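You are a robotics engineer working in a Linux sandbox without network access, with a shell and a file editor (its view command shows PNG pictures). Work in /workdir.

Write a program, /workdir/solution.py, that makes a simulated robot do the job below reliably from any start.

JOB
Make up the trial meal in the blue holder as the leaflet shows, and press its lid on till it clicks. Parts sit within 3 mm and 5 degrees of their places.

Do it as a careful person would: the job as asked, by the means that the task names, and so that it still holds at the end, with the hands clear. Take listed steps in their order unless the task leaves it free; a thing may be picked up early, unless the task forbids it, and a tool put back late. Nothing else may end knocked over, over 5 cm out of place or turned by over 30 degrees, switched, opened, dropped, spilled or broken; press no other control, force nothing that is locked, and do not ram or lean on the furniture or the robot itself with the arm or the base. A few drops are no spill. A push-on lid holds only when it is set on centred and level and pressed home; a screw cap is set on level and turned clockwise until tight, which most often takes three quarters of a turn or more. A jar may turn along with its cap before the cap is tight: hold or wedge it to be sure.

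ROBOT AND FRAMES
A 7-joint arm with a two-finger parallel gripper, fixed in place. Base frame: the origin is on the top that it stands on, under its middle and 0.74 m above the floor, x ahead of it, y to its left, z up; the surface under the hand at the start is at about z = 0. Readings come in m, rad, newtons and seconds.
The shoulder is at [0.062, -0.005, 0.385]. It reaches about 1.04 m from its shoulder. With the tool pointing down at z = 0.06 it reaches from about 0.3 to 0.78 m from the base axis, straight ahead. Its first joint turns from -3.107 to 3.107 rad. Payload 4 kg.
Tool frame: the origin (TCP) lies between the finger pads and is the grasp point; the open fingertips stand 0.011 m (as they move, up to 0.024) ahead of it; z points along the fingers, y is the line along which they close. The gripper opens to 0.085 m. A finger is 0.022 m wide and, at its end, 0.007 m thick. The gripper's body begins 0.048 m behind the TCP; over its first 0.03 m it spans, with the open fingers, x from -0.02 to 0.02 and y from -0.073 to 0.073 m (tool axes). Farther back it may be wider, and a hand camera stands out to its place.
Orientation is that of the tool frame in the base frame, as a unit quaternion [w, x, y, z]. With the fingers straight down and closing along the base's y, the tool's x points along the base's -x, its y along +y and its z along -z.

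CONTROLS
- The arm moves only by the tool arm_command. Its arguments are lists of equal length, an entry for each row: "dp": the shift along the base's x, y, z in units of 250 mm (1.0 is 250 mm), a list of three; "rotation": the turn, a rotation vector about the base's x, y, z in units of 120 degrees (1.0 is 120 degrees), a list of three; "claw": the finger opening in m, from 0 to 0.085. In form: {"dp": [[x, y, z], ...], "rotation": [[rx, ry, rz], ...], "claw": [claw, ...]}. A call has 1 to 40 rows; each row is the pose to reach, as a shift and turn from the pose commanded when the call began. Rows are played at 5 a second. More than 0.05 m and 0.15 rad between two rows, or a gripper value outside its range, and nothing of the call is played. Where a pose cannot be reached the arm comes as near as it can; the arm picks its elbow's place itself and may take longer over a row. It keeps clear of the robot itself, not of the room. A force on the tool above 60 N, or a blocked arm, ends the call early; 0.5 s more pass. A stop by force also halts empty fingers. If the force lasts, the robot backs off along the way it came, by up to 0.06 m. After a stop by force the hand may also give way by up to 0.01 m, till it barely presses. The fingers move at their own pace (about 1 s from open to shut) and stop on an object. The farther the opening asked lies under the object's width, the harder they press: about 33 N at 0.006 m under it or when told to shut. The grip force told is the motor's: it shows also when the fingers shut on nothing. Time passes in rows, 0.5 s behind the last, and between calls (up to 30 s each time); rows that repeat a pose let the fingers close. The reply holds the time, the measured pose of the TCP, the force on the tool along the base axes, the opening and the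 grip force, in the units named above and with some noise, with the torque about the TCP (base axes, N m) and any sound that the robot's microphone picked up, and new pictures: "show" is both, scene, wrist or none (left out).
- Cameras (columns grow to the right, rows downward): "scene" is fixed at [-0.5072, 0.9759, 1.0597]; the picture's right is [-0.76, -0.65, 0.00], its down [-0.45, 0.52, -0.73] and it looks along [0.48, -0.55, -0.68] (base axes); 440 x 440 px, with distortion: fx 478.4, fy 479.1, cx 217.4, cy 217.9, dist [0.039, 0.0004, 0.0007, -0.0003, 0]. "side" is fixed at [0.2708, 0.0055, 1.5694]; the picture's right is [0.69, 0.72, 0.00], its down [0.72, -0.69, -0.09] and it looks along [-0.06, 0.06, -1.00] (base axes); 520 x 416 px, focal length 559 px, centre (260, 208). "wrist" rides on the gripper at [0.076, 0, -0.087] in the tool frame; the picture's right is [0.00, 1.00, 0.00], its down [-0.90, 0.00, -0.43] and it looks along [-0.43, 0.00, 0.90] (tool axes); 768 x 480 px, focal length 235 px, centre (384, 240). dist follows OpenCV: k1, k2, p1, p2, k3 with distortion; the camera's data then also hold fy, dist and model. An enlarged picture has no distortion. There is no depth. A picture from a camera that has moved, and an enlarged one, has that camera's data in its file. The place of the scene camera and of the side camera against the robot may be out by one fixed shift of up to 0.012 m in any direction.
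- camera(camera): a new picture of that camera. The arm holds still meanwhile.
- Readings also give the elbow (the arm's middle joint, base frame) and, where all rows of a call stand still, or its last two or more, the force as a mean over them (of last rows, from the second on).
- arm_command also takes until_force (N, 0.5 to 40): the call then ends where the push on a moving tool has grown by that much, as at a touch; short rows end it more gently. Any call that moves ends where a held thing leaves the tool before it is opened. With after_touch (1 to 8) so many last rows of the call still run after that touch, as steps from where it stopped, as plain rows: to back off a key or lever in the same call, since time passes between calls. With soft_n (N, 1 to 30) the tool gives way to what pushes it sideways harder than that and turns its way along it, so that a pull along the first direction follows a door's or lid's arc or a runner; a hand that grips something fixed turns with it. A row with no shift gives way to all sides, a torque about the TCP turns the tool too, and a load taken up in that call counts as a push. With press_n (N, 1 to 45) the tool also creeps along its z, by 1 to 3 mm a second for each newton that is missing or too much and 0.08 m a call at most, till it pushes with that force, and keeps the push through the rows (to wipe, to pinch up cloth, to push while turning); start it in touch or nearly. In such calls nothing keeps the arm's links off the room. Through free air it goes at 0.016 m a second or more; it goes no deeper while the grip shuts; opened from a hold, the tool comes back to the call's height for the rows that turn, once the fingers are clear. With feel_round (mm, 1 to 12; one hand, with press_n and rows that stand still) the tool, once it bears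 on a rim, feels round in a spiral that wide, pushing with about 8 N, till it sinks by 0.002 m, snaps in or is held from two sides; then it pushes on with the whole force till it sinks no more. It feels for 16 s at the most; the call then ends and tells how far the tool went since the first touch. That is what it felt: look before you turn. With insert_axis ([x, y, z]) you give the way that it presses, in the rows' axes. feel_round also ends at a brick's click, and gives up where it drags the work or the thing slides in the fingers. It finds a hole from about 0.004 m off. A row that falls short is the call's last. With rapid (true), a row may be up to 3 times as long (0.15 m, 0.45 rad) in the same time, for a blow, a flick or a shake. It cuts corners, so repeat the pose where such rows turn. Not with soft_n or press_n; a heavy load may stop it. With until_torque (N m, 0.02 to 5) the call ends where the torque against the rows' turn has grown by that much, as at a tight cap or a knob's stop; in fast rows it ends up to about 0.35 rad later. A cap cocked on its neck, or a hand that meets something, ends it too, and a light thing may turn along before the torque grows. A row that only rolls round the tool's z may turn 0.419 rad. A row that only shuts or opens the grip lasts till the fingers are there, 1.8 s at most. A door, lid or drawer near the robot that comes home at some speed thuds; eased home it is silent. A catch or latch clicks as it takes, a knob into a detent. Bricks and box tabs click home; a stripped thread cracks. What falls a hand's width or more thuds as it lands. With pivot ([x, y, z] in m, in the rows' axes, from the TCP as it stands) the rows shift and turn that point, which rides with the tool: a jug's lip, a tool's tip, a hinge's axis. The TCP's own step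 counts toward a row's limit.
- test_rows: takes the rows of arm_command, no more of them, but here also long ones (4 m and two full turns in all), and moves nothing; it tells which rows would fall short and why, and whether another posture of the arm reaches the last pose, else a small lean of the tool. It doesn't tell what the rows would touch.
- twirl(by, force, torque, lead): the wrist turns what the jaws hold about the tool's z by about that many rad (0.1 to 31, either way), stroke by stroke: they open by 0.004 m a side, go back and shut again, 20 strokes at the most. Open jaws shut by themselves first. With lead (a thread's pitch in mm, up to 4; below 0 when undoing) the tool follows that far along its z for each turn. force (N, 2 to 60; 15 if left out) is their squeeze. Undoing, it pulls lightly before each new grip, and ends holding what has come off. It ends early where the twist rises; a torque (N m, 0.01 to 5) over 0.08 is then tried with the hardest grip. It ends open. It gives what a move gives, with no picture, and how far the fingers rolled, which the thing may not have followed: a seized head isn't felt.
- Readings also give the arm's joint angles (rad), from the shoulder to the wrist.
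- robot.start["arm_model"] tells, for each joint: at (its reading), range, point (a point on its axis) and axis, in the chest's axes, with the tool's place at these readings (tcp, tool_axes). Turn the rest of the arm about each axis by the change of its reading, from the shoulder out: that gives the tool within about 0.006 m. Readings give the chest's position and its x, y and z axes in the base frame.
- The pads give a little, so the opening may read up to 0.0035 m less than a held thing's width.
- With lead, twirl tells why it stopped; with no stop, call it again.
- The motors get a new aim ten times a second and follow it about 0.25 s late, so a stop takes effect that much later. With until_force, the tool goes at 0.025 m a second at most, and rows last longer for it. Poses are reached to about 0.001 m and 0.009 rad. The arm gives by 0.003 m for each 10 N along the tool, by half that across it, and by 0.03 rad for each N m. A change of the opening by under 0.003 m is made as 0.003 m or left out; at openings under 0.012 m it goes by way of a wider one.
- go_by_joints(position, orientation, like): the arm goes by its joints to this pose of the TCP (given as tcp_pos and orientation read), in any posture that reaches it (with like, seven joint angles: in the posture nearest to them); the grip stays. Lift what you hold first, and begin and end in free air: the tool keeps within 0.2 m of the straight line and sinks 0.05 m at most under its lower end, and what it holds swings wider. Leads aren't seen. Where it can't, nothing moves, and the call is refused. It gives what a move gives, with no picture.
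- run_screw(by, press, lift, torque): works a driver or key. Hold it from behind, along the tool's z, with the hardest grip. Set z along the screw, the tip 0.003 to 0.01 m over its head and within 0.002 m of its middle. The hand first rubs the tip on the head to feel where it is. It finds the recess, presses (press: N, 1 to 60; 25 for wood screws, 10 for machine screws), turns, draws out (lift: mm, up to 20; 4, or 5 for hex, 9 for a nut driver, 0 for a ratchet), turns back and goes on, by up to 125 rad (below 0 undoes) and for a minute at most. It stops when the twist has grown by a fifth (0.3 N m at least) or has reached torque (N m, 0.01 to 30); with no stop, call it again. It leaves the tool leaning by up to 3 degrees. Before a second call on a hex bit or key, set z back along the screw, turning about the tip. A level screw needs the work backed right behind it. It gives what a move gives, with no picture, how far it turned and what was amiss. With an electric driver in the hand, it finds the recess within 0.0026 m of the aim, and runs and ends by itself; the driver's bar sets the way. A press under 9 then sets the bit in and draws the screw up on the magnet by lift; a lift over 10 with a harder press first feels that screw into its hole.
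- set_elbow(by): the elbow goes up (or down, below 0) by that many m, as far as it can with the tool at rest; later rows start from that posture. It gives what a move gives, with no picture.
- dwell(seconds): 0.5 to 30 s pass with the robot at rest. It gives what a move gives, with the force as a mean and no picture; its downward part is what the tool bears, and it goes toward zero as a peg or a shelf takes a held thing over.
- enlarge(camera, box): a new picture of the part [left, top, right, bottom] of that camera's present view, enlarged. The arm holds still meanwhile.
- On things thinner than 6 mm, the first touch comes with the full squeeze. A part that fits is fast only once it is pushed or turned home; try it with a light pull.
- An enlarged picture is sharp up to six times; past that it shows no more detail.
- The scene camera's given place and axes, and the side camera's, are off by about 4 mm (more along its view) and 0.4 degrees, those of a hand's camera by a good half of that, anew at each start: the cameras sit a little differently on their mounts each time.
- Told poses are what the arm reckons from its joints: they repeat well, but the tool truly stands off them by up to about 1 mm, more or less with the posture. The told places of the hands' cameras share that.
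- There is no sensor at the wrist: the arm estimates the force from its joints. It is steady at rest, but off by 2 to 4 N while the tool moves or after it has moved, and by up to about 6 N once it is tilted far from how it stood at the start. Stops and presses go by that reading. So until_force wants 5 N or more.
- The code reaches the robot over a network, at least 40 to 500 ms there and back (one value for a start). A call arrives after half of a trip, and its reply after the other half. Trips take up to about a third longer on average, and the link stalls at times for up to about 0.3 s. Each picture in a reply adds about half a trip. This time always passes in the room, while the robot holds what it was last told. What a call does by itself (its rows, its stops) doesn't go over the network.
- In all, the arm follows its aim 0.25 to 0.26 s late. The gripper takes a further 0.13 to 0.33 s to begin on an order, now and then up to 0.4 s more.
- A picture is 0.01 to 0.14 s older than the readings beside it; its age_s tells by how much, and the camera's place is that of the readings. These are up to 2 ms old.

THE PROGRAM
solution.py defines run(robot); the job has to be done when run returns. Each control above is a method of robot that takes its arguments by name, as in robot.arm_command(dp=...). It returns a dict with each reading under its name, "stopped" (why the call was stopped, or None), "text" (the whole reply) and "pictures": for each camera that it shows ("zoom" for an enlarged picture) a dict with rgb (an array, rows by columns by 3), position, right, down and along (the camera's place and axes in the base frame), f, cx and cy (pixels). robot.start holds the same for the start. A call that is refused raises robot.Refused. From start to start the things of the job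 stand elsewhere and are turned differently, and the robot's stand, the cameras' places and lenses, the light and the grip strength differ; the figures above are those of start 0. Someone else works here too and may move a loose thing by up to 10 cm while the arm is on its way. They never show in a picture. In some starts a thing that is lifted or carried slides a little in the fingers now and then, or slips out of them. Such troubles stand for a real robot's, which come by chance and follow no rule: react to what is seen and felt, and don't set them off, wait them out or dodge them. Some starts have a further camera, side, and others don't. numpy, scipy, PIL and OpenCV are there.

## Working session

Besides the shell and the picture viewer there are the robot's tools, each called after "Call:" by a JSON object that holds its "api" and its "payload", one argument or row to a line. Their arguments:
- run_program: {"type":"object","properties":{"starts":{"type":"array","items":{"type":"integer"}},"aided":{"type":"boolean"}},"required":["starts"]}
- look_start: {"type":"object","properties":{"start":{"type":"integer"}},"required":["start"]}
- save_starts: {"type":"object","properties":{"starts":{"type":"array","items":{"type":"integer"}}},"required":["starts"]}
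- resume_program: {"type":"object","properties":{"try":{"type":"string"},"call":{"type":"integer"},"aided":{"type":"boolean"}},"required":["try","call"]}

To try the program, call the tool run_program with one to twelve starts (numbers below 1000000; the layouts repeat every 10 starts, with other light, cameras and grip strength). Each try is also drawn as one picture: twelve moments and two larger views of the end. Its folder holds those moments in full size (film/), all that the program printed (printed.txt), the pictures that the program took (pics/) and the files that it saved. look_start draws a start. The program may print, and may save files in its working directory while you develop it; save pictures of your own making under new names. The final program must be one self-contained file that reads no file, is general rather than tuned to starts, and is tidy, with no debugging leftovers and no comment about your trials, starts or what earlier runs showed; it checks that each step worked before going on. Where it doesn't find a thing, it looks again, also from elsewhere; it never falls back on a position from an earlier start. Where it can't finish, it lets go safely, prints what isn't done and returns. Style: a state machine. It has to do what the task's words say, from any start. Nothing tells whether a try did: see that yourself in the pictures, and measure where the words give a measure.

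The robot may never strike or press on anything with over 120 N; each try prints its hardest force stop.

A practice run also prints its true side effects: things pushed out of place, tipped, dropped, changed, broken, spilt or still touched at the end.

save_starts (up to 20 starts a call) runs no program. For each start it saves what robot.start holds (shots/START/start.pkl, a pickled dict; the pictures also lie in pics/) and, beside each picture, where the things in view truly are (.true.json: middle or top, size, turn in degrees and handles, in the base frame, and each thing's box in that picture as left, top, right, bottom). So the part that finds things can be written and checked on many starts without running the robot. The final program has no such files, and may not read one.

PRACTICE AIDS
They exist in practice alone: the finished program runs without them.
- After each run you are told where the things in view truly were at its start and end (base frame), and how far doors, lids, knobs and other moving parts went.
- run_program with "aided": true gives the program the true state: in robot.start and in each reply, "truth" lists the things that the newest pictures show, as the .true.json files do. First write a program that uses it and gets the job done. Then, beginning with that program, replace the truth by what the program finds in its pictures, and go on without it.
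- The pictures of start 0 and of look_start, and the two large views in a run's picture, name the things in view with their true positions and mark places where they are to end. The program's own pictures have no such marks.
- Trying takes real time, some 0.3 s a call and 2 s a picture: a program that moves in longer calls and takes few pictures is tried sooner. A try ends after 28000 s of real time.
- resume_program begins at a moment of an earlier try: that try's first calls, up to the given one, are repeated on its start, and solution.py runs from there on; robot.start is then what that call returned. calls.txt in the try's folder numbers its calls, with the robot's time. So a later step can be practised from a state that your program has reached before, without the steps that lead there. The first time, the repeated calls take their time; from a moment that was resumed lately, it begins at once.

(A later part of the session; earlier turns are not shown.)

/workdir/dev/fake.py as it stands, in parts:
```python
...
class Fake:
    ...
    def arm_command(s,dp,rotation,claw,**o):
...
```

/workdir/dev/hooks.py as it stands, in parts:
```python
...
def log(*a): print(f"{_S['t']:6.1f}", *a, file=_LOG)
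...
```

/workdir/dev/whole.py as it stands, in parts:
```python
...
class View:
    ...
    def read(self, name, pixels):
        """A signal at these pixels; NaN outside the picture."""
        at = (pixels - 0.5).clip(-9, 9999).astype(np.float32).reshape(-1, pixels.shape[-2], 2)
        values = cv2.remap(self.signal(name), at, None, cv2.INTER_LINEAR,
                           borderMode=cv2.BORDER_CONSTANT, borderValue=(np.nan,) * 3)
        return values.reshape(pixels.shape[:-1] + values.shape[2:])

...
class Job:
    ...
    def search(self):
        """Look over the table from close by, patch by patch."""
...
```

```bash
cd /workdir; awk '/#50[3-9] |#51[0-3] |#54[6-9] |#55[0-6] /' runs/045_start148/log.txt | cut -c1-200; echo; cat runs/045_start148/printed.txt | sort | uniq -c | sort -rn | head
```

```text
1189.4   #503 go_ 0  [0.3167, 0.1499, 0.2311] w 0.0348 0.0 F [-1.6, 1.9, -0.9] q [0.49, 0.26, -0.05, 2.23, 0.03, 0.65, 2.59]   
1194.2   #504 arm 20  [0.3446, 0.0592, 0.1125] w 0.0348 0.2 F [-1.1, 0.6, 0.0] q [0.38, 0.61, 0.24, 2.38, -0.65, 0.21, 1.5]   
1194.2   #505 PIC p0505_fetch_food
1200.3   #506 arm 7  [0.3867, 0.1317, 0.0912] w 0.0468 0.1 F [-1.1, 1.0, -0.8] q [0.92, 0.95, 0.69, 1.86, -0.52, 0.89, 0.83]   
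1200.3   #507 PIC p0507_fetch_food
1205.8   #508 arm 4  [0.387, 0.1316, 0.0614] w 0.0468 0.0 F [-0.1, 0.6, -0.4] q [0.9, 1.01, 0.65, 1.86, -0.56, 0.83, 0.84]   
1207.8   #509 arm 6 {'until_force': 6.0} [0.3867, 0.1318, 0.0337] w 0.0468 0.1 F [-1.5, 1.2, -0.6] q [0.88, 1.07, 0.62, 1.85, -0.61, 0.79, 0.86]   
1210.5   #510 arm 3  [0.3868, 0.1318, 0.034] w 0.0288 0.1 F [-1.1, 1.8, -1.1] q [0.88, 1.07, 0.62, 1.85, -0.61, 0.79, 0.86] stopped in row 3: the held thing left the tool; the commanded pose is   
1211.9   #511 arm 3  [0.3869, 0.1318, 0.0341] w 0.0288 0.1 F [-1.2, 1.1, -1.4] q [0.88, 1.06, 0.62, 1.85, -0.61, 0.79, 0.87]   
1214.1   #512 arm 7  [0.3871, 0.1317, 0.12] w 0.0288 0.1 F [-0.4, 1.9, -1.5] q [0.94, 0.89, 0.72, 1.86, -0.49, 0.95, 0.82]   
1218.9   #513 arm 17  [0.2599, 0.3458, 0.5168] w 0.0288 0.1 F [-0.7, 0.7, -0.5] q [1.42, 0.0, 0.38, 1.53, -0.0, 1.35, 0.0]   
1293.3   #546 PIC p0546_fetch_food
1298.9   #547 arm 7  [0.5183, -0.1659, 0.0919] w 0.0468 0.0 F [-0.1, -0.5, -0.3] q [0.02, 1.14, 0.74, 1.3, -0.61, 1.3, 0.52]   
1298.9   #548 PIC p0548_fetch_food
1303.8   #549 arm 4  [0.5181, -0.1661, 0.0611] w 0.0468 0.0 F [0.3, 1.4, 0.3] q [0.01, 1.19, 0.71, 1.3, -0.63, 1.26, 0.52]   
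1304.7   #550 arm 1  [0.5182, -0.1661, 0.0615] w 0.0468 0.1 F [0.2, 1.5, 0.3] q [0.01, 1.19, 0.71, 1.3, -0.63, 1.26, 0.52]   
1306.3   #551 arm 4  [0.5178, -0.1662, 0.0613] w 0.0468 0.1 F [-0.9, 1.2, -0.5] q [0.01, 1.19, 0.71, 1.31, -0.63, 1.25, 0.51]   
1308.3   #552 arm 6 {'until_force': 6.0} [0.5169, -0.1666, 0.0343] w 0.0468 0.0 F [-0.5, 1.0, -0.6] q [0.0, 1.23, 0.69, 1.3, -0.65, 1.21, 0.52]   
1310.1   #553 arm 3  [0.517, -0.1666, 0.0345] w 0.0312 7.1 F [-0.5, 0.9, -0.2] q [0.0, 1.23, 0.69, 1.3, -0.65, 1.21, 0.52]   
1312.1   #554 arm 6  [0.5175, -0.1663, 0.0925] w 0.0312 7.8 F [-0.3, 1.2, -1.4] q [0.02, 1.14, 0.74, 1.3, -0.61, 1.31, 0.51]   
1317.2   #555 arm 21  [0.2553, 0.0771, 0.0928] w 0.0312 7.0 F [-0.6, 2.0, -1.2] q [1.01, 0.77, 0.46, 2.41, -0.32, 0.31, 1.0]   
1317.2   #556 PIC p0556_place_food

     27 fetch_food: the fingers did not shut on a pea portion
      1 place_food: stopped in row 17: the held thing left the tool; the commanded pose is now the measured one
      1 place_food: stopped in row 10: the held thing left the tool; the commanded pose is now the measured one
      1 fetch_food: stopped in row 1: the held thing left the tool; the commanded pose is now the measured one
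      1 Not done: a pea portion is missing; the lid is not pressed home.
```

```bash
cd /workdir; cat > dev/g1.py <<'E'
import glob,re,sys,collections
import numpy as np
# grips on food: opening and force right after closing
for d in sorted(glob.glob('runs/04[0-9]_start*'))+sorted(glob.glob('runs/03[3-9]_start*')):
    try: L=open(d+'/log.txt').read().splitlines()
    except: continue
    food=None; out=collections.defaultdict(list); prev=None
    for l in L:
        m=re.search(r"STATE (\w+) (?:\('([a-z ]+)')?",l)
        if m: st,food=m.group(1),m.group(2); prev=None; continue
        m=re.search(r"#\d+ arm (\d+) (\{.*?\})? ?\[.*?\] w ([\d.]+) ([\d.]+) F .*?q \[.*?\] (.*)",l)
        if m and st=='fetch_food':
            if prev and 'until_force' in (prev.group(2) or '') and m.group(1)=='3':
                out[food].append(f"{float(m.group(3))*1000:.1f}/{float(m.group(4)):.0f}"+('!' if 'left' in m.group(5) else ''))
            prev=m
    print(d[5:], 'pea', ' '.join(out['pea portion'][:6]), '| rice', ' '.join(out['rice portion'][:4]), '| gravy', ' '.join(out['gravy pellet'][:4]))
E
python3 dev/g1.py | cut -c1-200 | tail -70
```

```text
040_start111 pea 31.2/6 30.7/5 31.2/6 31.7/6 31.2/5 31.2/6 | rice 44.9/7 45.1/6 45.1/5 | gravy 26.9/7 27.1/6 26.9/6
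040_start125 pea 31.1/6 31.1/8 31.1/7 | rice 44.8/5 44.8/7 44.8/8 | gravy 27.4/6 26.6/7 26.6/7 26.6/6
040_start126 pea 30.9/6 30.9/6 31.3/7 | rice 45.1/6 45.1/6 | gravy 27.3/8 26.9/6 26.9/8 27.3/6
040_start127 pea 31.3/7 31.3/6 30.8/6 31.3/8 31.3/6 | rice 44.8/7 44.8/6 | gravy 27.3/6 26.7/7 27.3/8 26.7/6
041_start125 pea 25.5/5 25.5/1! 25.9/2 25.9/1 26.3/3 | rice  | gravy 
042_start125 pea 29.6/1 29.2/1 | rice  | gravy 
043_start125 pea 31.1/6 | rice  | gravy 
044_start130 pea 30.4/7 31.2/8 31.2/6 | rice 45.2/6 44.5/6 45.2/6 | gravy 27.2/7 27.2/5 18.1/15 27.9/12
044_start131 pea 30.7/6 30.7/7 30.7/7 | rice 44.8/6 45.1/5 | gravy 27.2/6 27.2/4 26.9/6
044_start132 pea 30.7/5 31.4/7 30.7/6 | rice 44.9/6 45.2/6 | gravy 27.1/6 27.1/6 26.7/6
044_start133 pea 31.1/6 31.1/6 30.8/5 31.1/5 31.1/4 | rice 44.8/6 45.1/6 | gravy 27.3/7 26.9/6 27.3/6
044_start134 pea 31.2/7 31.2/6 31.2/7 | rice 45.2/5 45.2/6 | gravy 27.2/6 26.8/7 26.8/7
044_start135 pea 31.2/7 31.2/6 31.2/8 | rice 44.5/6 44.5/9 | gravy 27.3/6 26.8/8 26.8/9
044_start136 pea 30.4/7 30.4/6 31.2/8 | rice 44.8/7 44.4/7 45.2/7 | gravy 27.2/8 27.2/5 26.8/6
045_start134 pea 31.5/5 31.2/6 31.2/8 | rice 45.2/6 45.2/7 | gravy 26.8/7 26.8/7 26.8/6
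045_start137 pea 31.1/6 31.6/5 30.8/6 31.1/6 | rice 45.1/6 44.8/6 | gravy 27.2/6 27.7/6 26.9/6 26.9/6
045_start138 pea 30.9/7 30.9/7 31.3/6 | rice 44.5/7 45.2/5 | gravy 27.2/7 26.9/6 26.9/7
045_start139 pea 31.2/4 31.2/4 31.2/4 | rice 45.2/5 45.2/4 | gravy 27.2/6 27.2/6 26.8/5 26.8/5
045_start140 pea 31.3/6 31.3/5 31.3/6 | rice 45.2/5 44.9/4 44.9/5 | gravy 27.2/6 24.5/0 27.2/6 27.2/6
045_start144 pea 31.1/8 30.8/7 31.1/8 | rice 44.8/8 45.1/7 | gravy 26.9/9 26.9/7 26.9/7
045_start148 pea 30.4/9 28.8/0! 31.2/7 29.2/0 29.2/0 29.2/0 | rice 42.8/28 43.6/4 44.8/7 | gravy 26.8/11 26.8/8 26.8/8 27.2/12
035_start63 pea  | rice  | gravy 
036_start100 pea 30.7/5 31.4/6 31.4/6 | rice 45.2/6 44.9/6 44.9/4 | gravy 27.1/6 26.7/6 26.7/6
036_start101 pea 31.2/6 30.8/5 31.6/5 31.2/5 | rice 44.8/5 45.2/6 44.8/5 | gravy 27.2/6 27.2/5 26.8/5
036_start102 pea 31.4/4 31.4/6 30.7/4 | rice 44.8/6 | gravy 27.2/7 27.2/4 26.9/5
036_start103 pea 31.2/6 31.6/5 31.6/5 | rice 44.8/5 | gravy 27.2/6 26.8/5 27.2/5
036_start104 pea 31.5/5 | rice 45.2/6 45.2/6 44.8/6 44.8/5 | gravy 27.6/5 26.8/6 26.8/6 27.2/7
036_start105 pea 31.2/7 | rice 44.5/6 44.9/7 45.6/8 44.9/8 | gravy 27.2/7 26.8/6 27.2/6 28.3/10
036_start106 pea 30.4/7 30.8/5 | rice 45.2/6 44.4/7 | gravy 27.2/11 26.8/10 28.0/12 26.8/9
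037_start110 pea  | rice  | gravy 27.1/6 27.1/4 27.1/4
037_start111 pea 31.2/6 30.7/4 31.2/6 | rice 44.9/6 45.1/5 | gravy 27.1/7 27.1/5 28.1/10 27.6/10
037_start114 pea 31.3/7 31.3/6 31.3/7 | rice 45.4/7 45.4/6 44.6/6 45.7/6 | gravy 27.4/7 26.6/5 27.4/5
037_start115 pea 31.5/5 31.5/5 31.2/5 30.8/5 31.2/6 | rice 44.8/5 44.8/6 | gravy 27.2/6 26.8/6 27.2/5
038_start110 pea 30.7/4 31.4/6 31.7/5 | rice 45.2/5 44.9/5 45.2/5 45.2/5 | gravy 27.1/6 27.1/5 27.1/4
038_start112 pea 30.7/5 31.2/6 30.7/6 | rice 44.7/6 44.7/8 | gravy 27.3/7 28.1/11 27.3/7 27.6/10
038_start113 pea 31.2/6 | rice  | gravy 27.3/7 27.9/10
038_start116 pea 31.2/7 30.8/4 31.6/5 31.2/6 30.8/5 | rice 45.2/6 45.2/6 45.2/8 44.8/6 | gravy 27.6/6 27.2/6 26.8/6 27.2/8
038_start117 pea 31.3/6 30.7/7 31.3/6 30.7/6 31.6/5 | rice 45.3/7 45.3/7 44.3/6 45.0/5 | gravy 27.3/6 27.3/7 27.3/8 26.7/7
038_start118 pea 30.7/6 21.1/4 30.7/5 | rice 45.3/6 45.0/6 44.3/5 45.0/7 | gravy 27.3/8 26.7/6 26.7/6
039_start111 pea  | rice 44.9/6 45.1/6 | gravy 27.1/7 27.1/6 18.0/13 28.1/10
039_start112 pea 30.7/7 31.2/7 30.7/5 30.7/8 | rice 44.5/7 45.2/6 | gravy 26.8/8 26.8/8 26.8/6
039_start113 pea 31.2/6 31.2/8 30.9/7 31.2/7 30.9/7 | rice 44.4/7 45.3/5 | gravy 26.7/8 27.9/10 27.3/7 27.3/7
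039_start118 pea 31.3/6 30.7/6 31.3/5 31.3/8 30.7/7 | rice 45.3/6 45.0/7 45.0/6 45.0/7 | gravy 26.7/8 26.7/8 26.7/8
039_start120 pea 30.8/6 31.1/7 31.1/5 | rice 45.1/6 23.2/8 44.5/5 44.5/5 | gravy 27.2/7 26.9/6 27.2/5
039_start124 pea 31.2/7 30.8/8 31.2/8 31.2/7 30.8/6 | rice 45.2/6 44.9/7 45.2/7 | gravy 26.8/10 26.8/8 26.8/8
```

```bash
cd /workdir; sed -n '590,606p;632,647p;695,712p' runs/045_start148/log.txt | cut -c1-210; grep -n "#510\|#509\|#511" runs/045_start148/calls.txt | cut -c1-400; sed -n 505,512p runs/045_start148/calls.txt | cut -c1-300
```

```text
 969.3   #408 PIC p0408_inspect
 969.3  tray [0.2 0.4] -0.1 err [-0.5 -0.3] z 0.008 tilt 0 yaw -90.0
 969.3  inside 9 m0[-0.3, -0.4] m1[0.0, 0.1] m2[0.5, 0.6] m3[-0.4, 0.1] m4[-0.2, -0.6] m5[-0.1, -0.6] g0[0.9, 0.0] g1[-0.0, 0.8] g2[0.1, 0.2]
 969.3 STATE fetch_food ('rice portion', array([ 0.1108, -0.3478,  0.    ]))
 975.2   #409 arm 22  [0.1111, -0.272, 0.113] w 0.0336 0.1 F [-0.5, -0.4, -0.2] q [-1.23, 0.6, 0.21, 2.42, -0.68, 0.18, 0.5]   
 975.2   #410 PIC p0410_fetch_food
 980.1   #411 arm 6  [0.1144, -0.3506, 0.0885] w 0.0628 0.2 F [-1.3, 0.2, -0.1] q [-1.16, 0.86, 0.42, 1.9, -0.48, 0.79, 0.33]   
 980.1   #412 PIC p0412_fetch_food
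 984.3   #413 arm 4  [0.1148, -0.3506, 0.0664] w 0.0628 0.0 F [-1.2, 0.1, 0.6] q [-1.18, 0.9, 0.4, 1.9, -0.51, 0.74, 0.35]   
 986.3   #414 arm 6 {'until_force': 6.0} [0.115, -0.3511, 0.0372] w 0.0628 0.1 F [0.2, 0.2, -0.1] q [-1.2, 0.97, 0.37, 1.89, -0.54, 0.69, 0.37]   
 989.0   #415 arm 3  [0.1151, -0.3514, 0.0379] w 0.0428 27.8 F [0.1, 0.3, 0.8] q [-1.2, 0.97, 0.37, 1.89, -0.54, 0.69, 0.36]   
 989.9   #416 arm 6  [0.1149, -0.3509, 0.0431] w 0.0436 4.2 F [-2.1, -0.3, -1.6] q [-1.18, 0.96, 0.39, 1.89, -0.55, 0.7, 0.38] stopped in row 1: the held thing left the tool; the commanded pose is   
 989.9 TROUBLE fetch_food stopped in row 1: the held thing left the tool; the commanded pose is now the measured one
 989.9  piece [ 0.1145 -0.3451  0.    ] [0. 0.] err [-0.5 -0.1] z 0.002 tilt 0 yaw -53.0 grip 0.0436 4.2 lean 16 foot [0.0044 0.     0.0382]
 989.9  cpu 4.7
 989.9 STATE recover ('rice portion', array([ 0.1145, -0.3451,  0.    ]))
 991.5   #417 arm 4  [0.1144, -0.3506, 0.0631] w 0.0436 3.2 F [-0.7, 0.0, -0.8] q [-1.17, 0.91, 0.41, 1.9, -0.52, 0.74, 0.36]   
1038.2   #436 arm 16  [0.3162, 0.1497, 0.2305] w 0.0 33.6 F [-1.4, 1.3, -1.6] q [0.45, 0.26, -0.09, 2.24, 0.04, 0.64, 2.57]   
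1038.2   #437 PIC p0437_inspect
1038.2  tray [-0.   0.1] -0.1 err [ 0.3 -0.1] z 0.008 tilt 0 yaw -90.0
1038.2  inside 9 m0[-0.6, -0.6] m1[-0.2, -0.2] m2[0.6, 0.4] m3[-0.6, -0.3] m4[-0.3, -1.0] m5[-0.3, -0.9] g0[0.2, -0.4] g1[-0.2, 0.5] g2[-0.0, 0.0]
1038.2 STATE fetch_food ('rice portion', array([0.2399, 0.3299, 0.    ]))
1043.8   #438 arm 20  [0.2021, 0.2647, 0.1128] w 0.0 33.6 F [-1.2, 0.1, -1.4] q [1.28, 0.61, 0.28, 2.35, -0.69, 0.25, 0.67]   
1043.8   #439 PIC p0439_fetch_food
1050.1   #440 arm 6  [0.2426, 0.3342, 0.0875] w 0.0636 0.0 F [-0.9, 0.7, -0.9] q [1.39, 0.9, 0.51, 1.81, -0.52, 0.87, 0.45]   
1050.1   #441 PIC p0441_fetch_food
1056.2   #442 arm 4  [0.2428, 0.3349, 0.0661] w 0.0636 0.2 F [0.7, 0.9, -1.7] q [1.37, 0.95, 0.48, 1.8, -0.54, 0.83, 0.46]   
1058.2   #443 arm 6 {'until_force': 6.0} [0.2428, 0.335, 0.0368] w 0.0636 0.1 F [0.1, 1.1, -0.4] q [1.35, 1.01, 0.45, 1.79, -0.56, 0.77, 0.48]   
1060.0   #444 arm 3  [0.2428, 0.3351, 0.0372] w 0.0436 3.7 F [-0.1, 1.3, 0.1] q [1.35, 1.0, 0.45, 1.79, -0.56, 0.77, 0.48]   
1062.0   #445 arm 6  [0.2429, 0.3348, 0.0952] w 0.0436 3.8 F [-0.6, 0.3, -1.7] q [1.4, 0.89, 0.52, 1.81, -0.51, 0.88, 0.45]   
1062.0  piece [0.2399 0.3298 0.    ] [0. 0.] err [-0.1 -0.2] z 0.058 tilt 0 yaw 97.0 grip 0.0436 3.8 lean 16 foot [0.0045 0.     0.0374]
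1062.0  cpu 8.1
1062.0 STATE place_food ('rice portion', array([0.2399, 0.3298, 0.    ]))
1139.0   #478 arm 20  [0.3157, -0.147, 0.1132] w 0.0508 0.1 F [-1.3, 1.5, -0.8] q [-0.36, 0.6, 0.22, 2.37, -0.6, 0.21, -0.97]   
1139.0   #479 PIC p0479_fetch_food
1145.8   #480 arm 15  [0.2955, -0.1775, 0.0917] w 0.0468 0.1 F [-0.8, 0.5, -2.2] q [-0.74, 0.84, -0.07, 1.94, 0.0, 0.79, -0.1]   
1145.8   #481 PIC p0481_fetch_food
1151.0   #482 arm 4  [0.2947, -0.1781, 0.0723] w 0.0468 0.1 F [-0.4, 1.2, -0.8] q [-0.74, 0.88, -0.06, 1.94, 0.0, 0.75, -0.1]   
1152.0   #483 arm 1  [0.2948, -0.1781, 0.0725] w 0.0468 0.0 F [-0.3, 1.2, -0.8] q [-0.74, 0.88, -0.06, 1.94, 0.0, 0.75, -0.1]   
1153.7   #484 arm 4  [0.2954, -0.1789, 0.0726] w 0.0468 0.1 F [-1.2, 0.6, -0.7] q [-0.73, 0.89, -0.06, 1.93, 0.01, 0.76, -0.11]   
1154.6   #485 arm 1  [0.2955, -0.1789, 0.0726] w 0.0468 0.1 F [-1.2, 0.7, -0.6] q [-0.73, 0.89, -0.06, 1.93, 0.01, 0.76, -0.11]   
1156.2   #486 arm 4  [0.2961, -0.1783, 0.0716] w 0.0468 0.0 F [-0.4, 0.4, -0.5] q [-0.73, 0.89, -0.06, 1.93, 0.01, 0.75, -0.11]   
1157.2   #487 arm 1  [0.2961, -0.1783, 0.0716] w 0.0468 0.0 F [-0.3, 0.5, -0.5] q [-0.73, 0.89, -0.06, 1.93, 0.01, 0.75, -0.11]   
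1159.2   #488 arm 6 {'until_force': 6.0} [0.2954, -0.1781, 0.0442] w 0.0468 0.1 F [0.2, 0.0, -0.8] q [-0.73, 0.96, -0.06, 1.92, 0.01, 0.71, -0.1]   
1161.3   #489 arm 3  [0.2955, -0.1781, 0.0446] w 0.0304 9.0 F [0.0, 0.0, -0.1] q [-0.73, 0.96, -0.06, 1.92, 0.01, 0.71, -0.1]   
1163.3   #490 arm 6  [0.2952, -0.178, 0.0926] w 0.0304 8.4 F [-0.5, -0.4, -1.6] q [-0.73, 0.84, -0.06, 1.93, 0.0, 0.81, -0.1]   
1163.3  piece [ 0.2884 -0.1715  0.01  ] [0. 0.] err [ 0.4 -0.5] z 0.058 tilt 0 yaw 86.0 grip 0.0304 8.4 lean 25 foot [0.0059 0.     0.0354]
1163.3  cpu 6.0
1163.3 STATE place_food ('pea portion', array([ 0.2884, -0.1715,  0.01  ]))
1167.4   #491 arm 16  [0.2106, 0.0768, 0.0918] w 0.0304 8.9 F [0.4, 1.3, -1.0] q [0.45, 0.79, -0.21, 2.35, 0.45, 0.5, -0.29]   
1168.4   #492 arm 1  [0.2107, 0.0767, 0.0917] w 0.0304 8.6 F [0.3, 1.4, -1.0] q [0.45, 0.79, -0.21, 2.35, 0.45, 0.5, -0.29]   
505 1194.5 s enlarge
506 1200.3 s arm_command
507 1200.5 s enlarge
508 1205.8 s arm_command
509 1207.8 s arm_command
510 1210.5 s arm_command
511 1211.9 s arm_command
512 1214.1 s arm_command
```

```bash
cd /workdir; cat > solution.py <<'E'
def run(robot):
    def go(claws, dz=0.0, **k):
        n = len(claws)
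        r = robot.arm_command(dp=[[0, 0, dz*(i+1)/n/0.25] for i in range(n)], rotation=[[0, 0, 0]] * n, claw=claws, **k)
        print(r['time_s'], claws, r['gripper_width'], r['grip_force'], r['wrist_force'], r['stopped'], r.get('heard'))
        return r
    print(robot.start['time_s'], robot.start['gripper_width'])
    r = go([0.0287] * 3)
    print(r['text'])
    go([0.0287] * 3)
E
grep -h "w 0.0 " runs/04[45]_start*/log.txt | awk '{for(i=1;i<=NF;i++) if($i=="w") print $(i+2)}' | sort -n | uniq -c | awk '{printf "%s:%s ", $2,$1}' | cut -c1-900; for d in runs/04[45]_start*; do echo -n "$d "; grep -h "w 0.0 " $d/log.txt | awk '{for(i=1;i<=NF;i++) if($i=="w") {s+=$(i+2);n++}} END{print s/n}'; done
```

```text
10.9:1 11.1:1 11.2:3 11.3:1 11.4:1 14.6:1 14.9:1 15.0:2 15.1:3 15.3:3 15.4:2 15.5:2 15.6:6 15.7:2 15.8:1 15.9:5 16.0:10 16.1:10 16.2:5 16.3:7 16.4:4 16.5:5 16.6:6 16.7:7 16.8:11 16.9:6 17.0:14 17.1:11 17.2:7 17.3:7 17.4:5 17.5:9 17.6:2 17.7:10 17.8:7 17.9:6 18.0:9 18.1:5 18.2:5 18.3:9 18.4:5 18.5:5 18.6:8 18.7:8 18.8:8 18.9:11 19.0:10 19.1:19 19.2:18 19.3:24 19.4:30 19.5:30 19.6:20 19.7:23 19.8:21 19.9:24 20.0:17 20.1:18 20.2:7 20.3:24 20.4:15 20.5:11 20.6:14 20.7:14 20.8:13 20.9:13 21.0:6 21.1:3 21.2:4 21.3:4 21.4:2 21.5:2 21.6:2 21.8:1 21.9:1 22.0:3 22.2:2 22.3:1 22.8:1 22.9:1 23.0:1 23.2:2 23.3:1 23.4:2 23.5:2 23.6:1 23.7:2 24.2:1 24.3:1 24.4:2 24.5:3 24.6:5 24.7:6 24.8:12 24.9:13 25.0:20 25.1:13 25.2:10 25.3:14 25.4:6 25.5:6 25.6:6 25.7:8 25.8:9 25.9:3 26.0:3 26.1:1 26.2:1 26.4:1 26.5:5 26.6:2 26.7:2 26.8:11 26.9:13 27.0:7 27.1:9 27.2:11 27.3:9 27.4:14 27.5:7 27.6:6 27.7:4 27.8:4 27.
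runs/044_start130 30.7308
runs/044_start131 25.3571
runs/044_start132 19.2719
runs/044_start133 21.6267
runs/044_start134 28.1921
runs/044_start135 28.8182
runs/044_start136 31.4123
runs/045_start134 28.1908
runs/045_start137 25.0218
runs/045_start138 30.2278
runs/045_start139 16.4766
runs/045_start140 19.0629
runs/045_start144 19.1556
runs/045_start148 34.2687
```

Call:
{"api": "resume_program", "payload": {
  "try": "045_start148",
  "call": 509
}}

```text
start 148: the program ran to its end; ended at 1211 s after 2 calls; force stops 0; side effects: meal peas is still touched; picture: runs/046_start148/film.png
truly, at the start (base frame, m): four-part tray middle [0.28, 0.376, 0.019], turned -179.0 degrees; frozen meatball middle [0.505, 0.663, 0.015], turned -156.0 degrees; frozen meatball middle [0.503, 0.466, 0.015], turned -142.0 degrees; frozen meatball middle [0.411, 0.486, 0.025], turned -13.0 degrees; frozen meatball middle [0.251, 0.51, 0.025], turned 50.0 degrees; frozen meatball middle [0.076, 0.288, 0.015], turned -37.0 degrees; frozen meatball middle [0.193, 0.529, 0.015], turned -118.0 degrees; gravy pellet middle [0.343, -0.349, 0.01], turned 150.0 degrees; gravy pellet middle [0.248, -0.335, 0.01], turned -173.0 degrees; gravy pellet middle [0.249, -0.27, 0.02], turned -14.0 degrees; rice portion middle [0.458, -0.302, 0.012], turned -170.0 degrees; rice portion middle [0.114, -0.345, 0.012], turned -52.0 degrees; pea portion middle [0.276, -0.21, 0.021], turned 53.0 degrees; pea portion middle [0.509, -0.164, 0.011], turned 55.0 degrees; pea portion middle [0.381, 0.126, 0.011], turned -133.0 degrees; clear lid middle [0.291, -0.067, 0.013], turned -4.0 degrees
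truly, at the end (base frame, m): four-part tray middle [0.24, 0.15, 0.027], turned -90.0 degrees; frozen meatball middle [0.244, 0.233, 0.027], turned 86.0 degrees; frozen meatball middle [0.278, 0.232, 0.027], turned 137.0 degrees; frozen meatball middle [0.278, 0.199, 0.027], turned 18.0 degrees; frozen meatball middle [0.244, 0.166, 0.027], turned 7.0 degrees; frozen meatball middle [0.278, 0.165, 0.027], turned -127.0 degrees; frozen meatball middle [0.244, 0.199, 0.027], turned -147.0 degrees; gravy pellet middle [0.205, 0.199, 0.022], turned -48.0 degrees; gravy pellet middle [0.205, 0.166, 0.022], turned -115.0 degrees; gravy pellet middle [0.204, 0.232, 0.022], turned 14.0 degrees; rice portion middle [0.267, 0.119, 0.024], turned -156.0 degrees; rice portion middle [0.214, 0.119, 0.024], turned 50.0 degrees; pea portion middle [0.204, 0.069, 0.023], turned 170.0 degrees; pea portion middle [0.509, -0.164, 0.011], turned 55.0 degrees; pea portion middle [0.381, 0.126, 0.011], turned -133.0 degrees; clear lid middle [0.29, -0.067, 0.013], turned -4.0 degrees
1207.8 0.0468
1209.5 [0.0287, 0.0287, 0.0287] 0.0304 9.0 [-1.4, 1.0, -0.2] None None
time_s: 1209.5
tcp_pos: [0.3871, 0.1319, 0.0341]
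orientation: [0.071, 0.909, 0.377, -0.159]
wrist_force: [-1.4, 1.0, -0.2]
mean force: [-1.4, 1.12, -0.32]
wrist_torque: [-0.11, -0.09, 0.21]
gripper_width: 0.0304
grip_force: 9.0
joint angles: [0.885, 1.066, 0.623, 1.848, -0.606, 0.789, 0.862]
elbow: [0.3, 0.282, 0.5849]
joints allow a turn about the tool's z of: [4.363, -3.665]
chest position: [0.0, -0.0002, 0.3847]
chest axes: [[1.0, 0.0, 0.0], [0.0, 1.0, 0.0], [0.0, 0.0, 1.0]]
1210.9 [0.0287, 0.0287, 0.0287] 0.0304 9.9 [-1.5, 1.0, -0.2] None None
```

```bash
cd /workdir; cat > solution.py <<'E'
import time
def run(robot):
    T = [robot.start['time_s']]
    def go(claws, show=True, **k):
        n = len(claws)
        r = robot.arm_command(dp=[[0, 0, 0]] * n, rotation=[[0, 0, 0]] * n, claw=claws, **k)
        if show: print(f"{r['time_s']-T[0]:.1f}s {claws[-1]*1000:.1f}->{r['gripper_width']*1000:.1f}/{r['grip_force']}", 'STOP' if r['stopped'] else '', end='; ')
        T[0] = r['time_s']
        return r
    for ask in (0.0305, 0.030, 0.0295, 0.0291, 0.0287):
        for k in range(6):
            r = go([ask] * 3)
            go([0.0468] * 3, False)
            time.sleep(0.013 * k)
        print()
E
```

```text
(no output)
```

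Call:
{"api": "resume_program", "payload": {
  "try": "045_start148",
  "call": 509
}}

```text
start 148: the program ran to its end; ended at 1322 s after 60 calls; force stops 0; side effects: meal peas broken; picture: runs/047_start148/film.png
truly, at the start (base frame, m): four-part tray middle [0.28, 0.376, 0.019], turned -179.0 degrees; frozen meatball middle [0.505, 0.663, 0.015], turned -156.0 degrees; frozen meatball middle [0.503, 0.466, 0.015], turned -142.0 degrees; frozen meatball middle [0.411, 0.486, 0.025], turned -13.0 degrees; frozen meatball middle [0.251, 0.51, 0.025], turned 50.0 degrees; frozen meatball middle [0.076, 0.288, 0.015], turned -37.0 degrees; frozen meatball middle [0.193, 0.529, 0.015], turned -118.0 degrees; gravy pellet middle [0.343, -0.349, 0.01], turned 150.0 degrees; gravy pellet middle [0.248, -0.335, 0.01], turned -173.0 degrees; gravy pellet middle [0.249, -0.27, 0.02], turned -14.0 degrees; rice portion middle [0.458, -0.302, 0.012], turned -170.0 degrees; rice portion middle [0.114, -0.345, 0.012], turned -52.0 degrees; pea portion middle [0.276, -0.21, 0.021], turned 53.0 degrees; pea portion middle [0.509, -0.164, 0.011], turned 55.0 degrees; pea portion middle [0.381, 0.126, 0.011], turned -133.0 degrees; clear lid middle [0.291, -0.067, 0.013], turned -4.0 degrees
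truly, at the end (base frame, m): four-part tray middle [0.24, 0.15, 0.027], turned -90.0 degrees; frozen meatball middle [0.244, 0.233, 0.027], turned 86.0 degrees; frozen meatball middle [0.278, 0.232, 0.027], turned 137.0 degrees; frozen meatball middle [0.278, 0.199, 0.027], turned 18.0 degrees; frozen meatball middle [0.244, 0.166, 0.027], turned 7.0 degrees; frozen meatball middle [0.278, 0.165, 0.027], turned -127.0 degrees; frozen meatball middle [0.244, 0.199, 0.027], turned -147.0 degrees; gravy pellet middle [0.205, 0.199, 0.022], turned -48.0 degrees; gravy pellet middle [0.205, 0.166, 0.022], turned -115.0 degrees; gravy pellet middle [0.204, 0.232, 0.022], turned 14.0 degrees; rice portion middle [0.267, 0.119, 0.024], turned -156.0 degrees; rice portion middle [0.214, 0.119, 0.024], turned 50.0 degrees; pea portion middle [0.204, 0.069, 0.023], turned 170.0 degrees; pea portion middle [0.509, -0.164, 0.011], turned 55.0 degrees; pea portion middle [0.381, 0.126, 0.011], turned -134.0 degrees; clear lid middle [0.29, -0.067, 0.013], turned -4.0 degrees
1.7s 30.5->30.8/6.4 ; 2.1s 30.5->31.6/1.6 ; 1.9s 30.5->31.2/2.7 ; 2.3s 30.5->30.4/6.7 ; 2.2s 30.5->38.0/0.6 STOP; 1.8s 30.5->30.0/0.0 ; 
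1.9s 30.0->30.0/0.0 ; 1.9s 30.0->30.0/0.1 ; 2.0s 30.0->30.0/0.0 ; 1.8s 30.0->30.0/0.1 ; 1.8s 30.0->30.0/0.0 ; 2.1s 30.0->30.0/0.0 ; 
1.8s 29.5->29.2/0.1 ; 1.8s 29.5->29.2/0.0 ; 1.8s 29.5->29.2/0.0 ; 1.8s 29.5->29.2/0.1 ; 1.9s 29.5->29.2/0.2 ; 1.8s 29.5->29.2/0.0 ; 
2.1s 29.1->29.2/0.0 ; 1.8s 29.1->29.2/0.0 ; 2.0s 29.1->29.2/0.0 ; 2.0s 29.1->29.2/0.0 ; 2.0s 29.1->29.2/0.0 ; 1.8s 29.1->29.2/0.1 ; 
2.0s 28.7->29.2/0.1 ; 1.8s 28.7->29.2/0.1 ; 1.8s 28.7->29.2/0.1 ; 1.8s 28.7->29.2/0.0 ; 1.9s 28.7->29.2/0.2 ; 2.1s 28.7->29.2/0.1 ;
```

```bash
cd /workdir; cat > solution.py <<'E'
import time
def run(robot):
    T = [robot.start['time_s']]
    def go(claws, show=True, **k):
        n = len(claws)
        r = robot.arm_command(dp=[[0, 0, 0]] * n, rotation=[[0, 0, 0]] * n, claw=claws, **k)
        if show or r['stopped']: print(f"{r['time_s']-T[0]:.1f}s {r['gripper_width']*1000:.1f}/{r['grip_force']}", 'STOP' if r['stopped'] else '', end='; ')
        T[0] = r['time_s']
        return r
    for name, pre, ask in (('A', 0.0330, 0.0295), ('B', 0.0330, 0.0287), ('C', 0.036, 0.0287), ('D', 0.0468, 0.0287)):
        print(name, end=' ')
        for k in range(12):
            go([0.0468] * 2, False)
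            go([pre] * 2, k == 0)
            time.sleep(0.013 * k)
            r = go([ask] * 3)
            if r['grip_force'] < 1: return
        print()
E
```

```text
(no output)
```

Call:
{"api": "resume_program", "payload": {
  "try": "045_start148",
  "call": 509
}}

```text
start 148: the program ran to its end; ended at 1216 s after 6 calls; force stops 0; side effects: meal peas broken; picture: runs/048_start148/film.png
truly, at the start (base frame, m): four-part tray middle [0.28, 0.376, 0.019], turned -179.0 degrees; frozen meatball middle [0.505, 0.663, 0.015], turned -156.0 degrees; frozen meatball middle [0.503, 0.466, 0.015], turned -142.0 degrees; frozen meatball middle [0.411, 0.486, 0.025], turned -13.0 degrees; frozen meatball middle [0.251, 0.51, 0.025], turned 50.0 degrees; frozen meatball middle [0.076, 0.288, 0.015], turned -37.0 degrees; frozen meatball middle [0.193, 0.529, 0.015], turned -118.0 degrees; gravy pellet middle [0.343, -0.349, 0.01], turned 150.0 degrees; gravy pellet middle [0.248, -0.335, 0.01], turned -173.0 degrees; gravy pellet middle [0.249, -0.27, 0.02], turned -14.0 degrees; rice portion middle [0.458, -0.302, 0.012], turned -170.0 degrees; rice portion middle [0.114, -0.345, 0.012], turned -52.0 degrees; pea portion middle [0.276, -0.21, 0.021], turned 53.0 degrees; pea portion middle [0.509, -0.164, 0.011], turned 55.0 degrees; pea portion middle [0.381, 0.126, 0.011], turned -133.0 degrees; clear lid middle [0.291, -0.067, 0.013], turned -4.0 degrees
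truly, at the end (base frame, m): four-part tray middle [0.24, 0.15, 0.027], turned -90.0 degrees; frozen meatball middle [0.244, 0.233, 0.027], turned 86.0 degrees; frozen meatball middle [0.278, 0.232, 0.027], turned 137.0 degrees; frozen meatball middle [0.278, 0.199, 0.027], turned 18.0 degrees; frozen meatball middle [0.244, 0.166, 0.027], turned 7.0 degrees; frozen meatball middle [0.278, 0.165, 0.027], turned -127.0 degrees; frozen meatball middle [0.244, 0.199, 0.027], turned -147.0 degrees; gravy pellet middle [0.205, 0.199, 0.022], turned -48.0 degrees; gravy pellet middle [0.205, 0.166, 0.022], turned -115.0 degrees; gravy pellet middle [0.204, 0.232, 0.022], turned 14.0 degrees; rice portion middle [0.267, 0.119, 0.024], turned -156.0 degrees; rice portion middle [0.214, 0.119, 0.024], turned 50.0 degrees; pea portion middle [0.204, 0.069, 0.023], turned 170.0 degrees; pea portion middle [0.509, -0.164, 0.011], turned 55.0 degrees; pea portion middle [0.381, 0.126, 0.011], turned -133.0 degrees; clear lid middle [0.29, -0.067, 0.013], turned -4.0 degrees
A 1.6s 32.8/0.1 ; 1.4s 28.8/31.0 ; 1.4s 29.6/0.1 ;
```

```bash
cd /workdir; cat > solution.py <<'E'
import time
def run(robot):
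    T = [robot.start['time_s']]
    def go(claws, show=True, **k):
        n = len(claws)
        r = robot.arm_command(dp=[[0, 0, 0]] * n, rotation=[[0, 0, 0]] * n, claw=claws, **k)
        if show or r['stopped']: print(f"{r['time_s']-T[0]:.1f}s {r['gripper_width']*1000:.1f}/{r['grip_force']}", 'STOP' if r['stopped'] else '', end='; ')
        T[0] = r['time_s']
        return r
    for ask in (0.0287, 0.028, 0.0275, 0.027, 0.026):
        print(ask, end=' ')
        for k in range(8):
            time.sleep(0.013 * k)
            r = go([ask] * 3)
            if r['grip_force'] < 1: return
            go([0.0468] * 2, False)
        print()
E
```

```text
(no output)
```

Call:
{"api": "resume_program", "payload": {
  "try": "045_start148",
  "call": 509
}}

```text
start 148: the program ran to its end; ended at 1369 s after 80 calls; force stops 0; side effects: none; picture: runs/049_start148/film.png
truly, at the start (base frame, m): four-part tray middle [0.28, 0.376, 0.019], turned -179.0 degrees; frozen meatball middle [0.505, 0.663, 0.015], turned -156.0 degrees; frozen meatball middle [0.503, 0.466, 0.015], turned -142.0 degrees; frozen meatball middle [0.411, 0.486, 0.025], turned -13.0 degrees; frozen meatball middle [0.251, 0.51, 0.025], turned 50.0 degrees; frozen meatball middle [0.076, 0.288, 0.015], turned -37.0 degrees; frozen meatball middle [0.193, 0.529, 0.015], turned -118.0 degrees; gravy pellet middle [0.343, -0.349, 0.01], turned 150.0 degrees; gravy pellet middle [0.248, -0.335, 0.01], turned -173.0 degrees; gravy pellet middle [0.249, -0.27, 0.02], turned -14.0 degrees; rice portion middle [0.458, -0.302, 0.012], turned -170.0 degrees; rice portion middle [0.114, -0.345, 0.012], turned -52.0 degrees; pea portion middle [0.276, -0.21, 0.021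], turned 53.0 degrees; pea portion middle [0.509, -0.164, 0.011], turned 55.0 degrees; pea portion middle [0.381, 0.126, 0.011], turned -133.0 degrees; clear lid middle [0.291, -0.067, 0.013], turned -4.0 degrees
truly, at the end (base frame, m): four-part tray middle [0.24, 0.15, 0.027], turned -90.0 degrees; frozen meatball middle [0.244, 0.233, 0.027], turned 86.0 degrees; frozen meatball middle [0.278, 0.232, 0.027], turned 137.0 degrees; frozen meatball middle [0.278, 0.199, 0.027], turned 18.0 degrees; frozen meatball middle [0.244, 0.166, 0.027], turned 7.0 degrees; frozen meatball middle [0.278, 0.165, 0.027], turned -127.0 degrees; frozen meatball middle [0.244, 0.199, 0.027], turned -147.0 degrees; gravy pellet middle [0.205, 0.199, 0.022], turned -48.0 degrees; gravy pellet middle [0.205, 0.166, 0.022], turned -115.0 degrees; gravy pellet middle [0.204, 0.232, 0.022], turned 14.0 degrees; rice portion middle [0.267, 0.119, 0.024], turned -156.0 degrees; rice portion middle [0.214, 0.119, 0.024], turned 50.0 degrees; pea portion middle [0.204, 0.069, 0.023], turned 170.0 degrees; pea portion middle [0.509, -0.164, 0.011], turned 55.0 degrees; pea portion middle [0.378, 0.123, 0.011], turned -135.0 degrees; clear lid middle [0.29, -0.067, 0.013], turned -4.0 degrees
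0.0287 1.7s 30.4/9.0 ; 2.1s 30.8/6.5 ; 2.7s 30.4/7.2 ; 2.0s 30.4/9.3 ; 2.0s 30.4/9.9 ; 1.8s 30.4/6.5 ; 2.1s 30.4/9.5 ; 1.8s 30.4/6.0 ; 
0.028 2.3s 30.0/11.0 ; 2.0s 30.4/9.9 ; 2.0s 30.0/11.8 ; 1.8s 30.0/11.0 ; 1.8s 30.0/9.5 ; 1.9s 30.4/8.9 ; 2.6s 30.0/11.4 ; 2.6s 30.0/10.0 ; 
0.0275 2.2s 30.0/13.7 ; 2.5s 30.0/12.5 ; 2.5s 30.0/12.2 ; 2.3s 30.0/12.1 ; 2.3s 30.0/12.3 ; 2.6s 30.0/11.9 ; 2.6s 30.0/12.0 ; 2.6s 30.0/11.8 ; 
0.027 2.5s 29.2/14.3 ; 2.5s 29.6/12.7 ; 2.5s 29.6/11.9 ; 2.0s 29.6/11.9 ; 2.6s 29.6/11.6 ; 2.4s 29.6/12.3 ; 2.4s 29.6/12.0 ; 2.6s 29.6/11.8 ; 
0.026 2.5s 28.8/19.0 ; 2.9s 28.8/14.3 ; 2.5s 28.4/15.3 ; 2.5s 28.4/15.2 ; 2.6s 28.4/14.8 ; 2.5s 28.4/15.3 ; 2.6s 28.4/15.8 ; 2.8s 28.4/15.6 ;
```

```bash
cd /workdir; cat > solution.py <<'E'
import time
def run(robot):
    T = [robot.start['time_s']]
    def go(claws, show=True, **k):
        n = len(claws)
        r = robot.arm_command(dp=[[0, 0, 0]] * n, rotation=[[0, 0, 0]] * n, claw=claws, **k)
        if show or r['stopped']: print(f"{r['time_s']-T[0]:.1f}s {r['gripper_width']*1000:.1f}/{r['grip_force']}", 'STOP' if r['stopped'] else '', end='; ')
        T[0] = r['time_s']
        return r
    for ask, n in ((0.0426, 10), (0.042, 10), (0.0426, 6), (0.0432, 6)):
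        print(ask, end=' ')
        for k in range(n):
            time.sleep(0.013 * k)
            r = go([ask] * 3)
            if r['grip_force'] > 16:
                go([ask]); go([ask]); go([ask] * 5)
            go([0.0628] * 2, False)
        print()
E
```

```text
(no output)
```

Call:
{"api": "resume_program", "payload": {
  "try": "045_start148",
  "call": 414
}}

```text
start 148: the program ran to its end; ended at 1108 s after 67 calls; force stops 0; side effects: meal rice broken; picture: runs/050_start148/film.png
truly, at the start (base frame, m): four-part tray middle [0.28, 0.376, 0.019], turned -179.0 degrees; frozen meatball middle [0.505, 0.663, 0.015], turned -156.0 degrees; frozen meatball middle [0.503, 0.466, 0.015], turned -142.0 degrees; frozen meatball middle [0.411, 0.486, 0.025], turned -13.0 degrees; frozen meatball middle [0.251, 0.51, 0.025], turned 50.0 degrees; frozen meatball middle [0.076, 0.288, 0.015], turned -37.0 degrees; frozen meatball middle [0.193, 0.529, 0.015], turned -118.0 degrees; gravy pellet middle [0.343, -0.349, 0.01], turned 150.0 degrees; gravy pellet middle [0.248, -0.335, 0.01], turned -173.0 degrees; gravy pellet middle [0.249, -0.27, 0.02], turned -14.0 degrees; rice portion middle [0.458, -0.302, 0.012], turned -170.0 degrees; rice portion middle [0.114, -0.345, 0.012], turned -52.0 degrees; pea portion middle [0.276, -0.21, 0.021], turned 53.0 degrees; pea portion middle [0.509, -0.164, 0.011], turned 55.0 degrees; pea portion middle [0.381, 0.126, 0.011], turned -133.0 degrees; clear lid middle [0.291, -0.067, 0.013], turned -4.0 degrees
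truly, at the end (base frame, m): four-part tray middle [0.241, 0.15, 0.027], turned -90.0 degrees; frozen meatball middle [0.245, 0.233, 0.027], turned 86.0 degrees; frozen meatball middle [0.278, 0.232, 0.027], turned 137.0 degrees; frozen meatball middle [0.278, 0.199, 0.027], turned 18.0 degrees; frozen meatball middle [0.244, 0.165, 0.027], turned 7.0 degrees; frozen meatball middle [0.278, 0.165, 0.027], turned -127.0 degrees; frozen meatball middle [0.244, 0.199, 0.027], turned -147.0 degrees; gravy pellet middle [0.205, 0.199, 0.022], turned -48.0 degrees; gravy pellet middle [0.205, 0.166, 0.022], turned -115.0 degrees; gravy pellet middle [0.205, 0.231, 0.022], turned 14.0 degrees; rice portion middle [0.458, -0.302, 0.012], turned -170.0 degrees; rice portion middle [0.114, -0.344, 0.012], turned -53.0 degrees; pea portion middle [0.276, -0.21, 0.021], turned 53.0 degrees; pea portion middle [0.509, -0.164, 0.011], turned 55.0 degrees; pea portion middle [0.381, 0.126, 0.011], turned -133.0 degrees; clear lid middle [0.29, -0.067, 0.013], turned -4.0 degrees
0.0426 2.7s 42.8/27.5 ; 0.8s 43.6/4.8 STOP; 1.0s 43.6/3.8 ; 1.8s 43.6/3.8 ; 1.9s 43.6/3.6 ; 2.1s 43.6/4.3 ; 1.9s 43.2/5.3 ; 2.0s 43.2/5.6 ; 1.9s 43.6/3.5 ; 2.1s 43.6/3.4 ; 1.8s 43.6/4.1 ; 2.4s 45.6/1.1 STOP; 1.9s 42.8/0.1 ; 
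0.042 2.0s 42.0/0.2 ; 2.0s 42.0/0.1 ; 1.9s 42.0/0.1 ; 1.9s 42.0/0.0 ; 1.8s 42.0/0.2 ; 2.0s 42.0/0.1 ; 1.9s 42.0/0.0 ; 1.9s 42.0/0.1 ; 1.8s 42.0/0.1 ; 2.1s 42.0/0.0 ; 
0.0426 1.9s 43.2/0.1 ; 1.8s 43.2/0.1 ; 2.0s 43.2/0.0 ; 1.8s 43.2/0.0 ; 2.0s 43.2/0.1 ; 1.9s 43.2/0.0 ; 
0.0432 1.8s 42.8/0.0 ; 1.8s 42.8/0.1 ; 1.8s 42.8/0.0 ; 2.0s 42.8/0.0 ; 2.0s 42.8/0.1 ; 2.1s 42.8/0.1 ;
```

```bash
cd /workdir; cat > solution.py <<'E'
import time
def run(robot):
    t0 = robot.start['time_s']
    def show(r):
        print(f"{r['time_s']-t0:.2f} {r['gripper_width']*1000:.1f}/{r['grip_force']}", 'STOP' if r.get('stopped') else '', end='; ')
    show(robot.arm_command(dp=[[0, 0, 0.006]], rotation=[[0, 0, 0]], claw=[0.0426]))
    for k in range(16):
        r = robot.enlarge(camera='wrist', box=[300, 200, 460, 300])
        if 'gripper_width' not in r: print(r.keys()); return
        show(r)
    for k in range(4):
        show(robot.arm_command(dp=[[0, 0, 0.0]], rotation=[[0, 0, 0]], claw=[0.0426]))
E
```

```text
(no output)
```

Call:
{"api": "resume_program", "payload": {
  "try": "045_start148",
  "call": 414
}}

```text
start 148: the program ran to its end; ended at 988 s after 2 calls; force stops 0; side effects: meal rice is still touched; picture: runs/051_start148/film.png
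truly, at the start (base frame, m): four-part tray middle [0.28, 0.376, 0.019], turned -179.0 degrees; frozen meatball middle [0.505, 0.663, 0.015], turned -156.0 degrees; frozen meatball middle [0.503, 0.466, 0.015], turned -142.0 degrees; frozen meatball middle [0.411, 0.486, 0.025], turned -13.0 degrees; frozen meatball middle [0.251, 0.51, 0.025], turned 50.0 degrees; frozen meatball middle [0.076, 0.288, 0.015], turned -37.0 degrees; frozen meatball middle [0.193, 0.529, 0.015], turned -118.0 degrees; gravy pellet middle [0.343, -0.349, 0.01], turned 150.0 degrees; gravy pellet middle [0.248, -0.335, 0.01], turned -173.0 degrees; gravy pellet middle [0.249, -0.27, 0.02], turned -14.0 degrees; rice portion middle [0.458, -0.302, 0.012], turned -170.0 degrees; rice portion middle [0.114, -0.345, 0.012], turned -52.0 degrees; pea portion middle [0.276, -0.21, 0.021], turned 53.0 degrees; pea portion middle [0.509, -0.164, 0.011], turned 55.0 degrees; pea portion middle [0.381, 0.126, 0.011], turned -133.0 degrees; clear lid middle [0.291, -0.067, 0.013], turned -4.0 degrees
truly, at the end (base frame, m): four-part tray middle [0.241, 0.15, 0.027], turned -90.0 degrees; frozen meatball middle [0.245, 0.233, 0.027], turned 86.0 degrees; frozen meatball middle [0.278, 0.232, 0.027], turned 137.0 degrees; frozen meatball middle [0.278, 0.199, 0.027], turned 18.0 degrees; frozen meatball middle [0.244, 0.165, 0.027], turned 7.0 degrees; frozen meatball middle [0.278, 0.165, 0.027], turned -127.0 degrees; frozen meatball middle [0.244, 0.199, 0.027], turned -147.0 degrees; gravy pellet middle [0.205, 0.199, 0.022], turned -48.0 degrees; gravy pellet middle [0.205, 0.166, 0.022], turned -115.0 degrees; gravy pellet middle [0.205, 0.231, 0.022], turned 14.0 degrees; rice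 portion middle [0.458, -0.302, 0.012], turned -170.0 degrees; rice portion middle [0.115, -0.345, 0.012], turned -53.0 degrees; pea portion middle [0.276, -0.21, 0.021], turned 53.0 degrees; pea portion middle [0.509, -0.164, 0.011], turned 55.0 degrees; pea portion middle [0.381, 0.126, 0.011], turned -133.0 degrees; clear lid middle [0.29, -0.067, 0.013], turned -4.0 degrees
1.50 44.0/16.3 ; dict_keys(['stopped', 'text', '4.80 times; it has an f, cx and cy of its own', 'pictures'])
```

```bash
cd /workdir; cat > solution.py <<'E'
import time
def run(robot):
    T = [robot.start['time_s']]
    def go(claws, show=True, **k):
        n = len(claws)
        r = robot.arm_command(dp=[[0, 0, 0]] * n, rotation=[[0, 0, 0]] * n, claw=claws, **k)
        if show or r['stopped']: print(f"{r['time_s']-T[0]:.1f}s {r['gripper_width']*1000:.1f}/{r['grip_force']}", 'STOP' if r['stopped'] else '', end='; ')
        T[0] = r['time_s']
        return r
    for ask, n in ((0.0417, 30),):
        print(ask, end=' ')
        for k in range(n):
            time.sleep(0.013 * k)
            r = go([ask] * 3)
            if r['grip_force'] > 16:
                go([ask]); go([ask]); go([ask] * 5)
            if r['grip_force'] < 1.5: return
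            go([0.0628] * 2, False)
        print()
E
```

```text
(no output)
```

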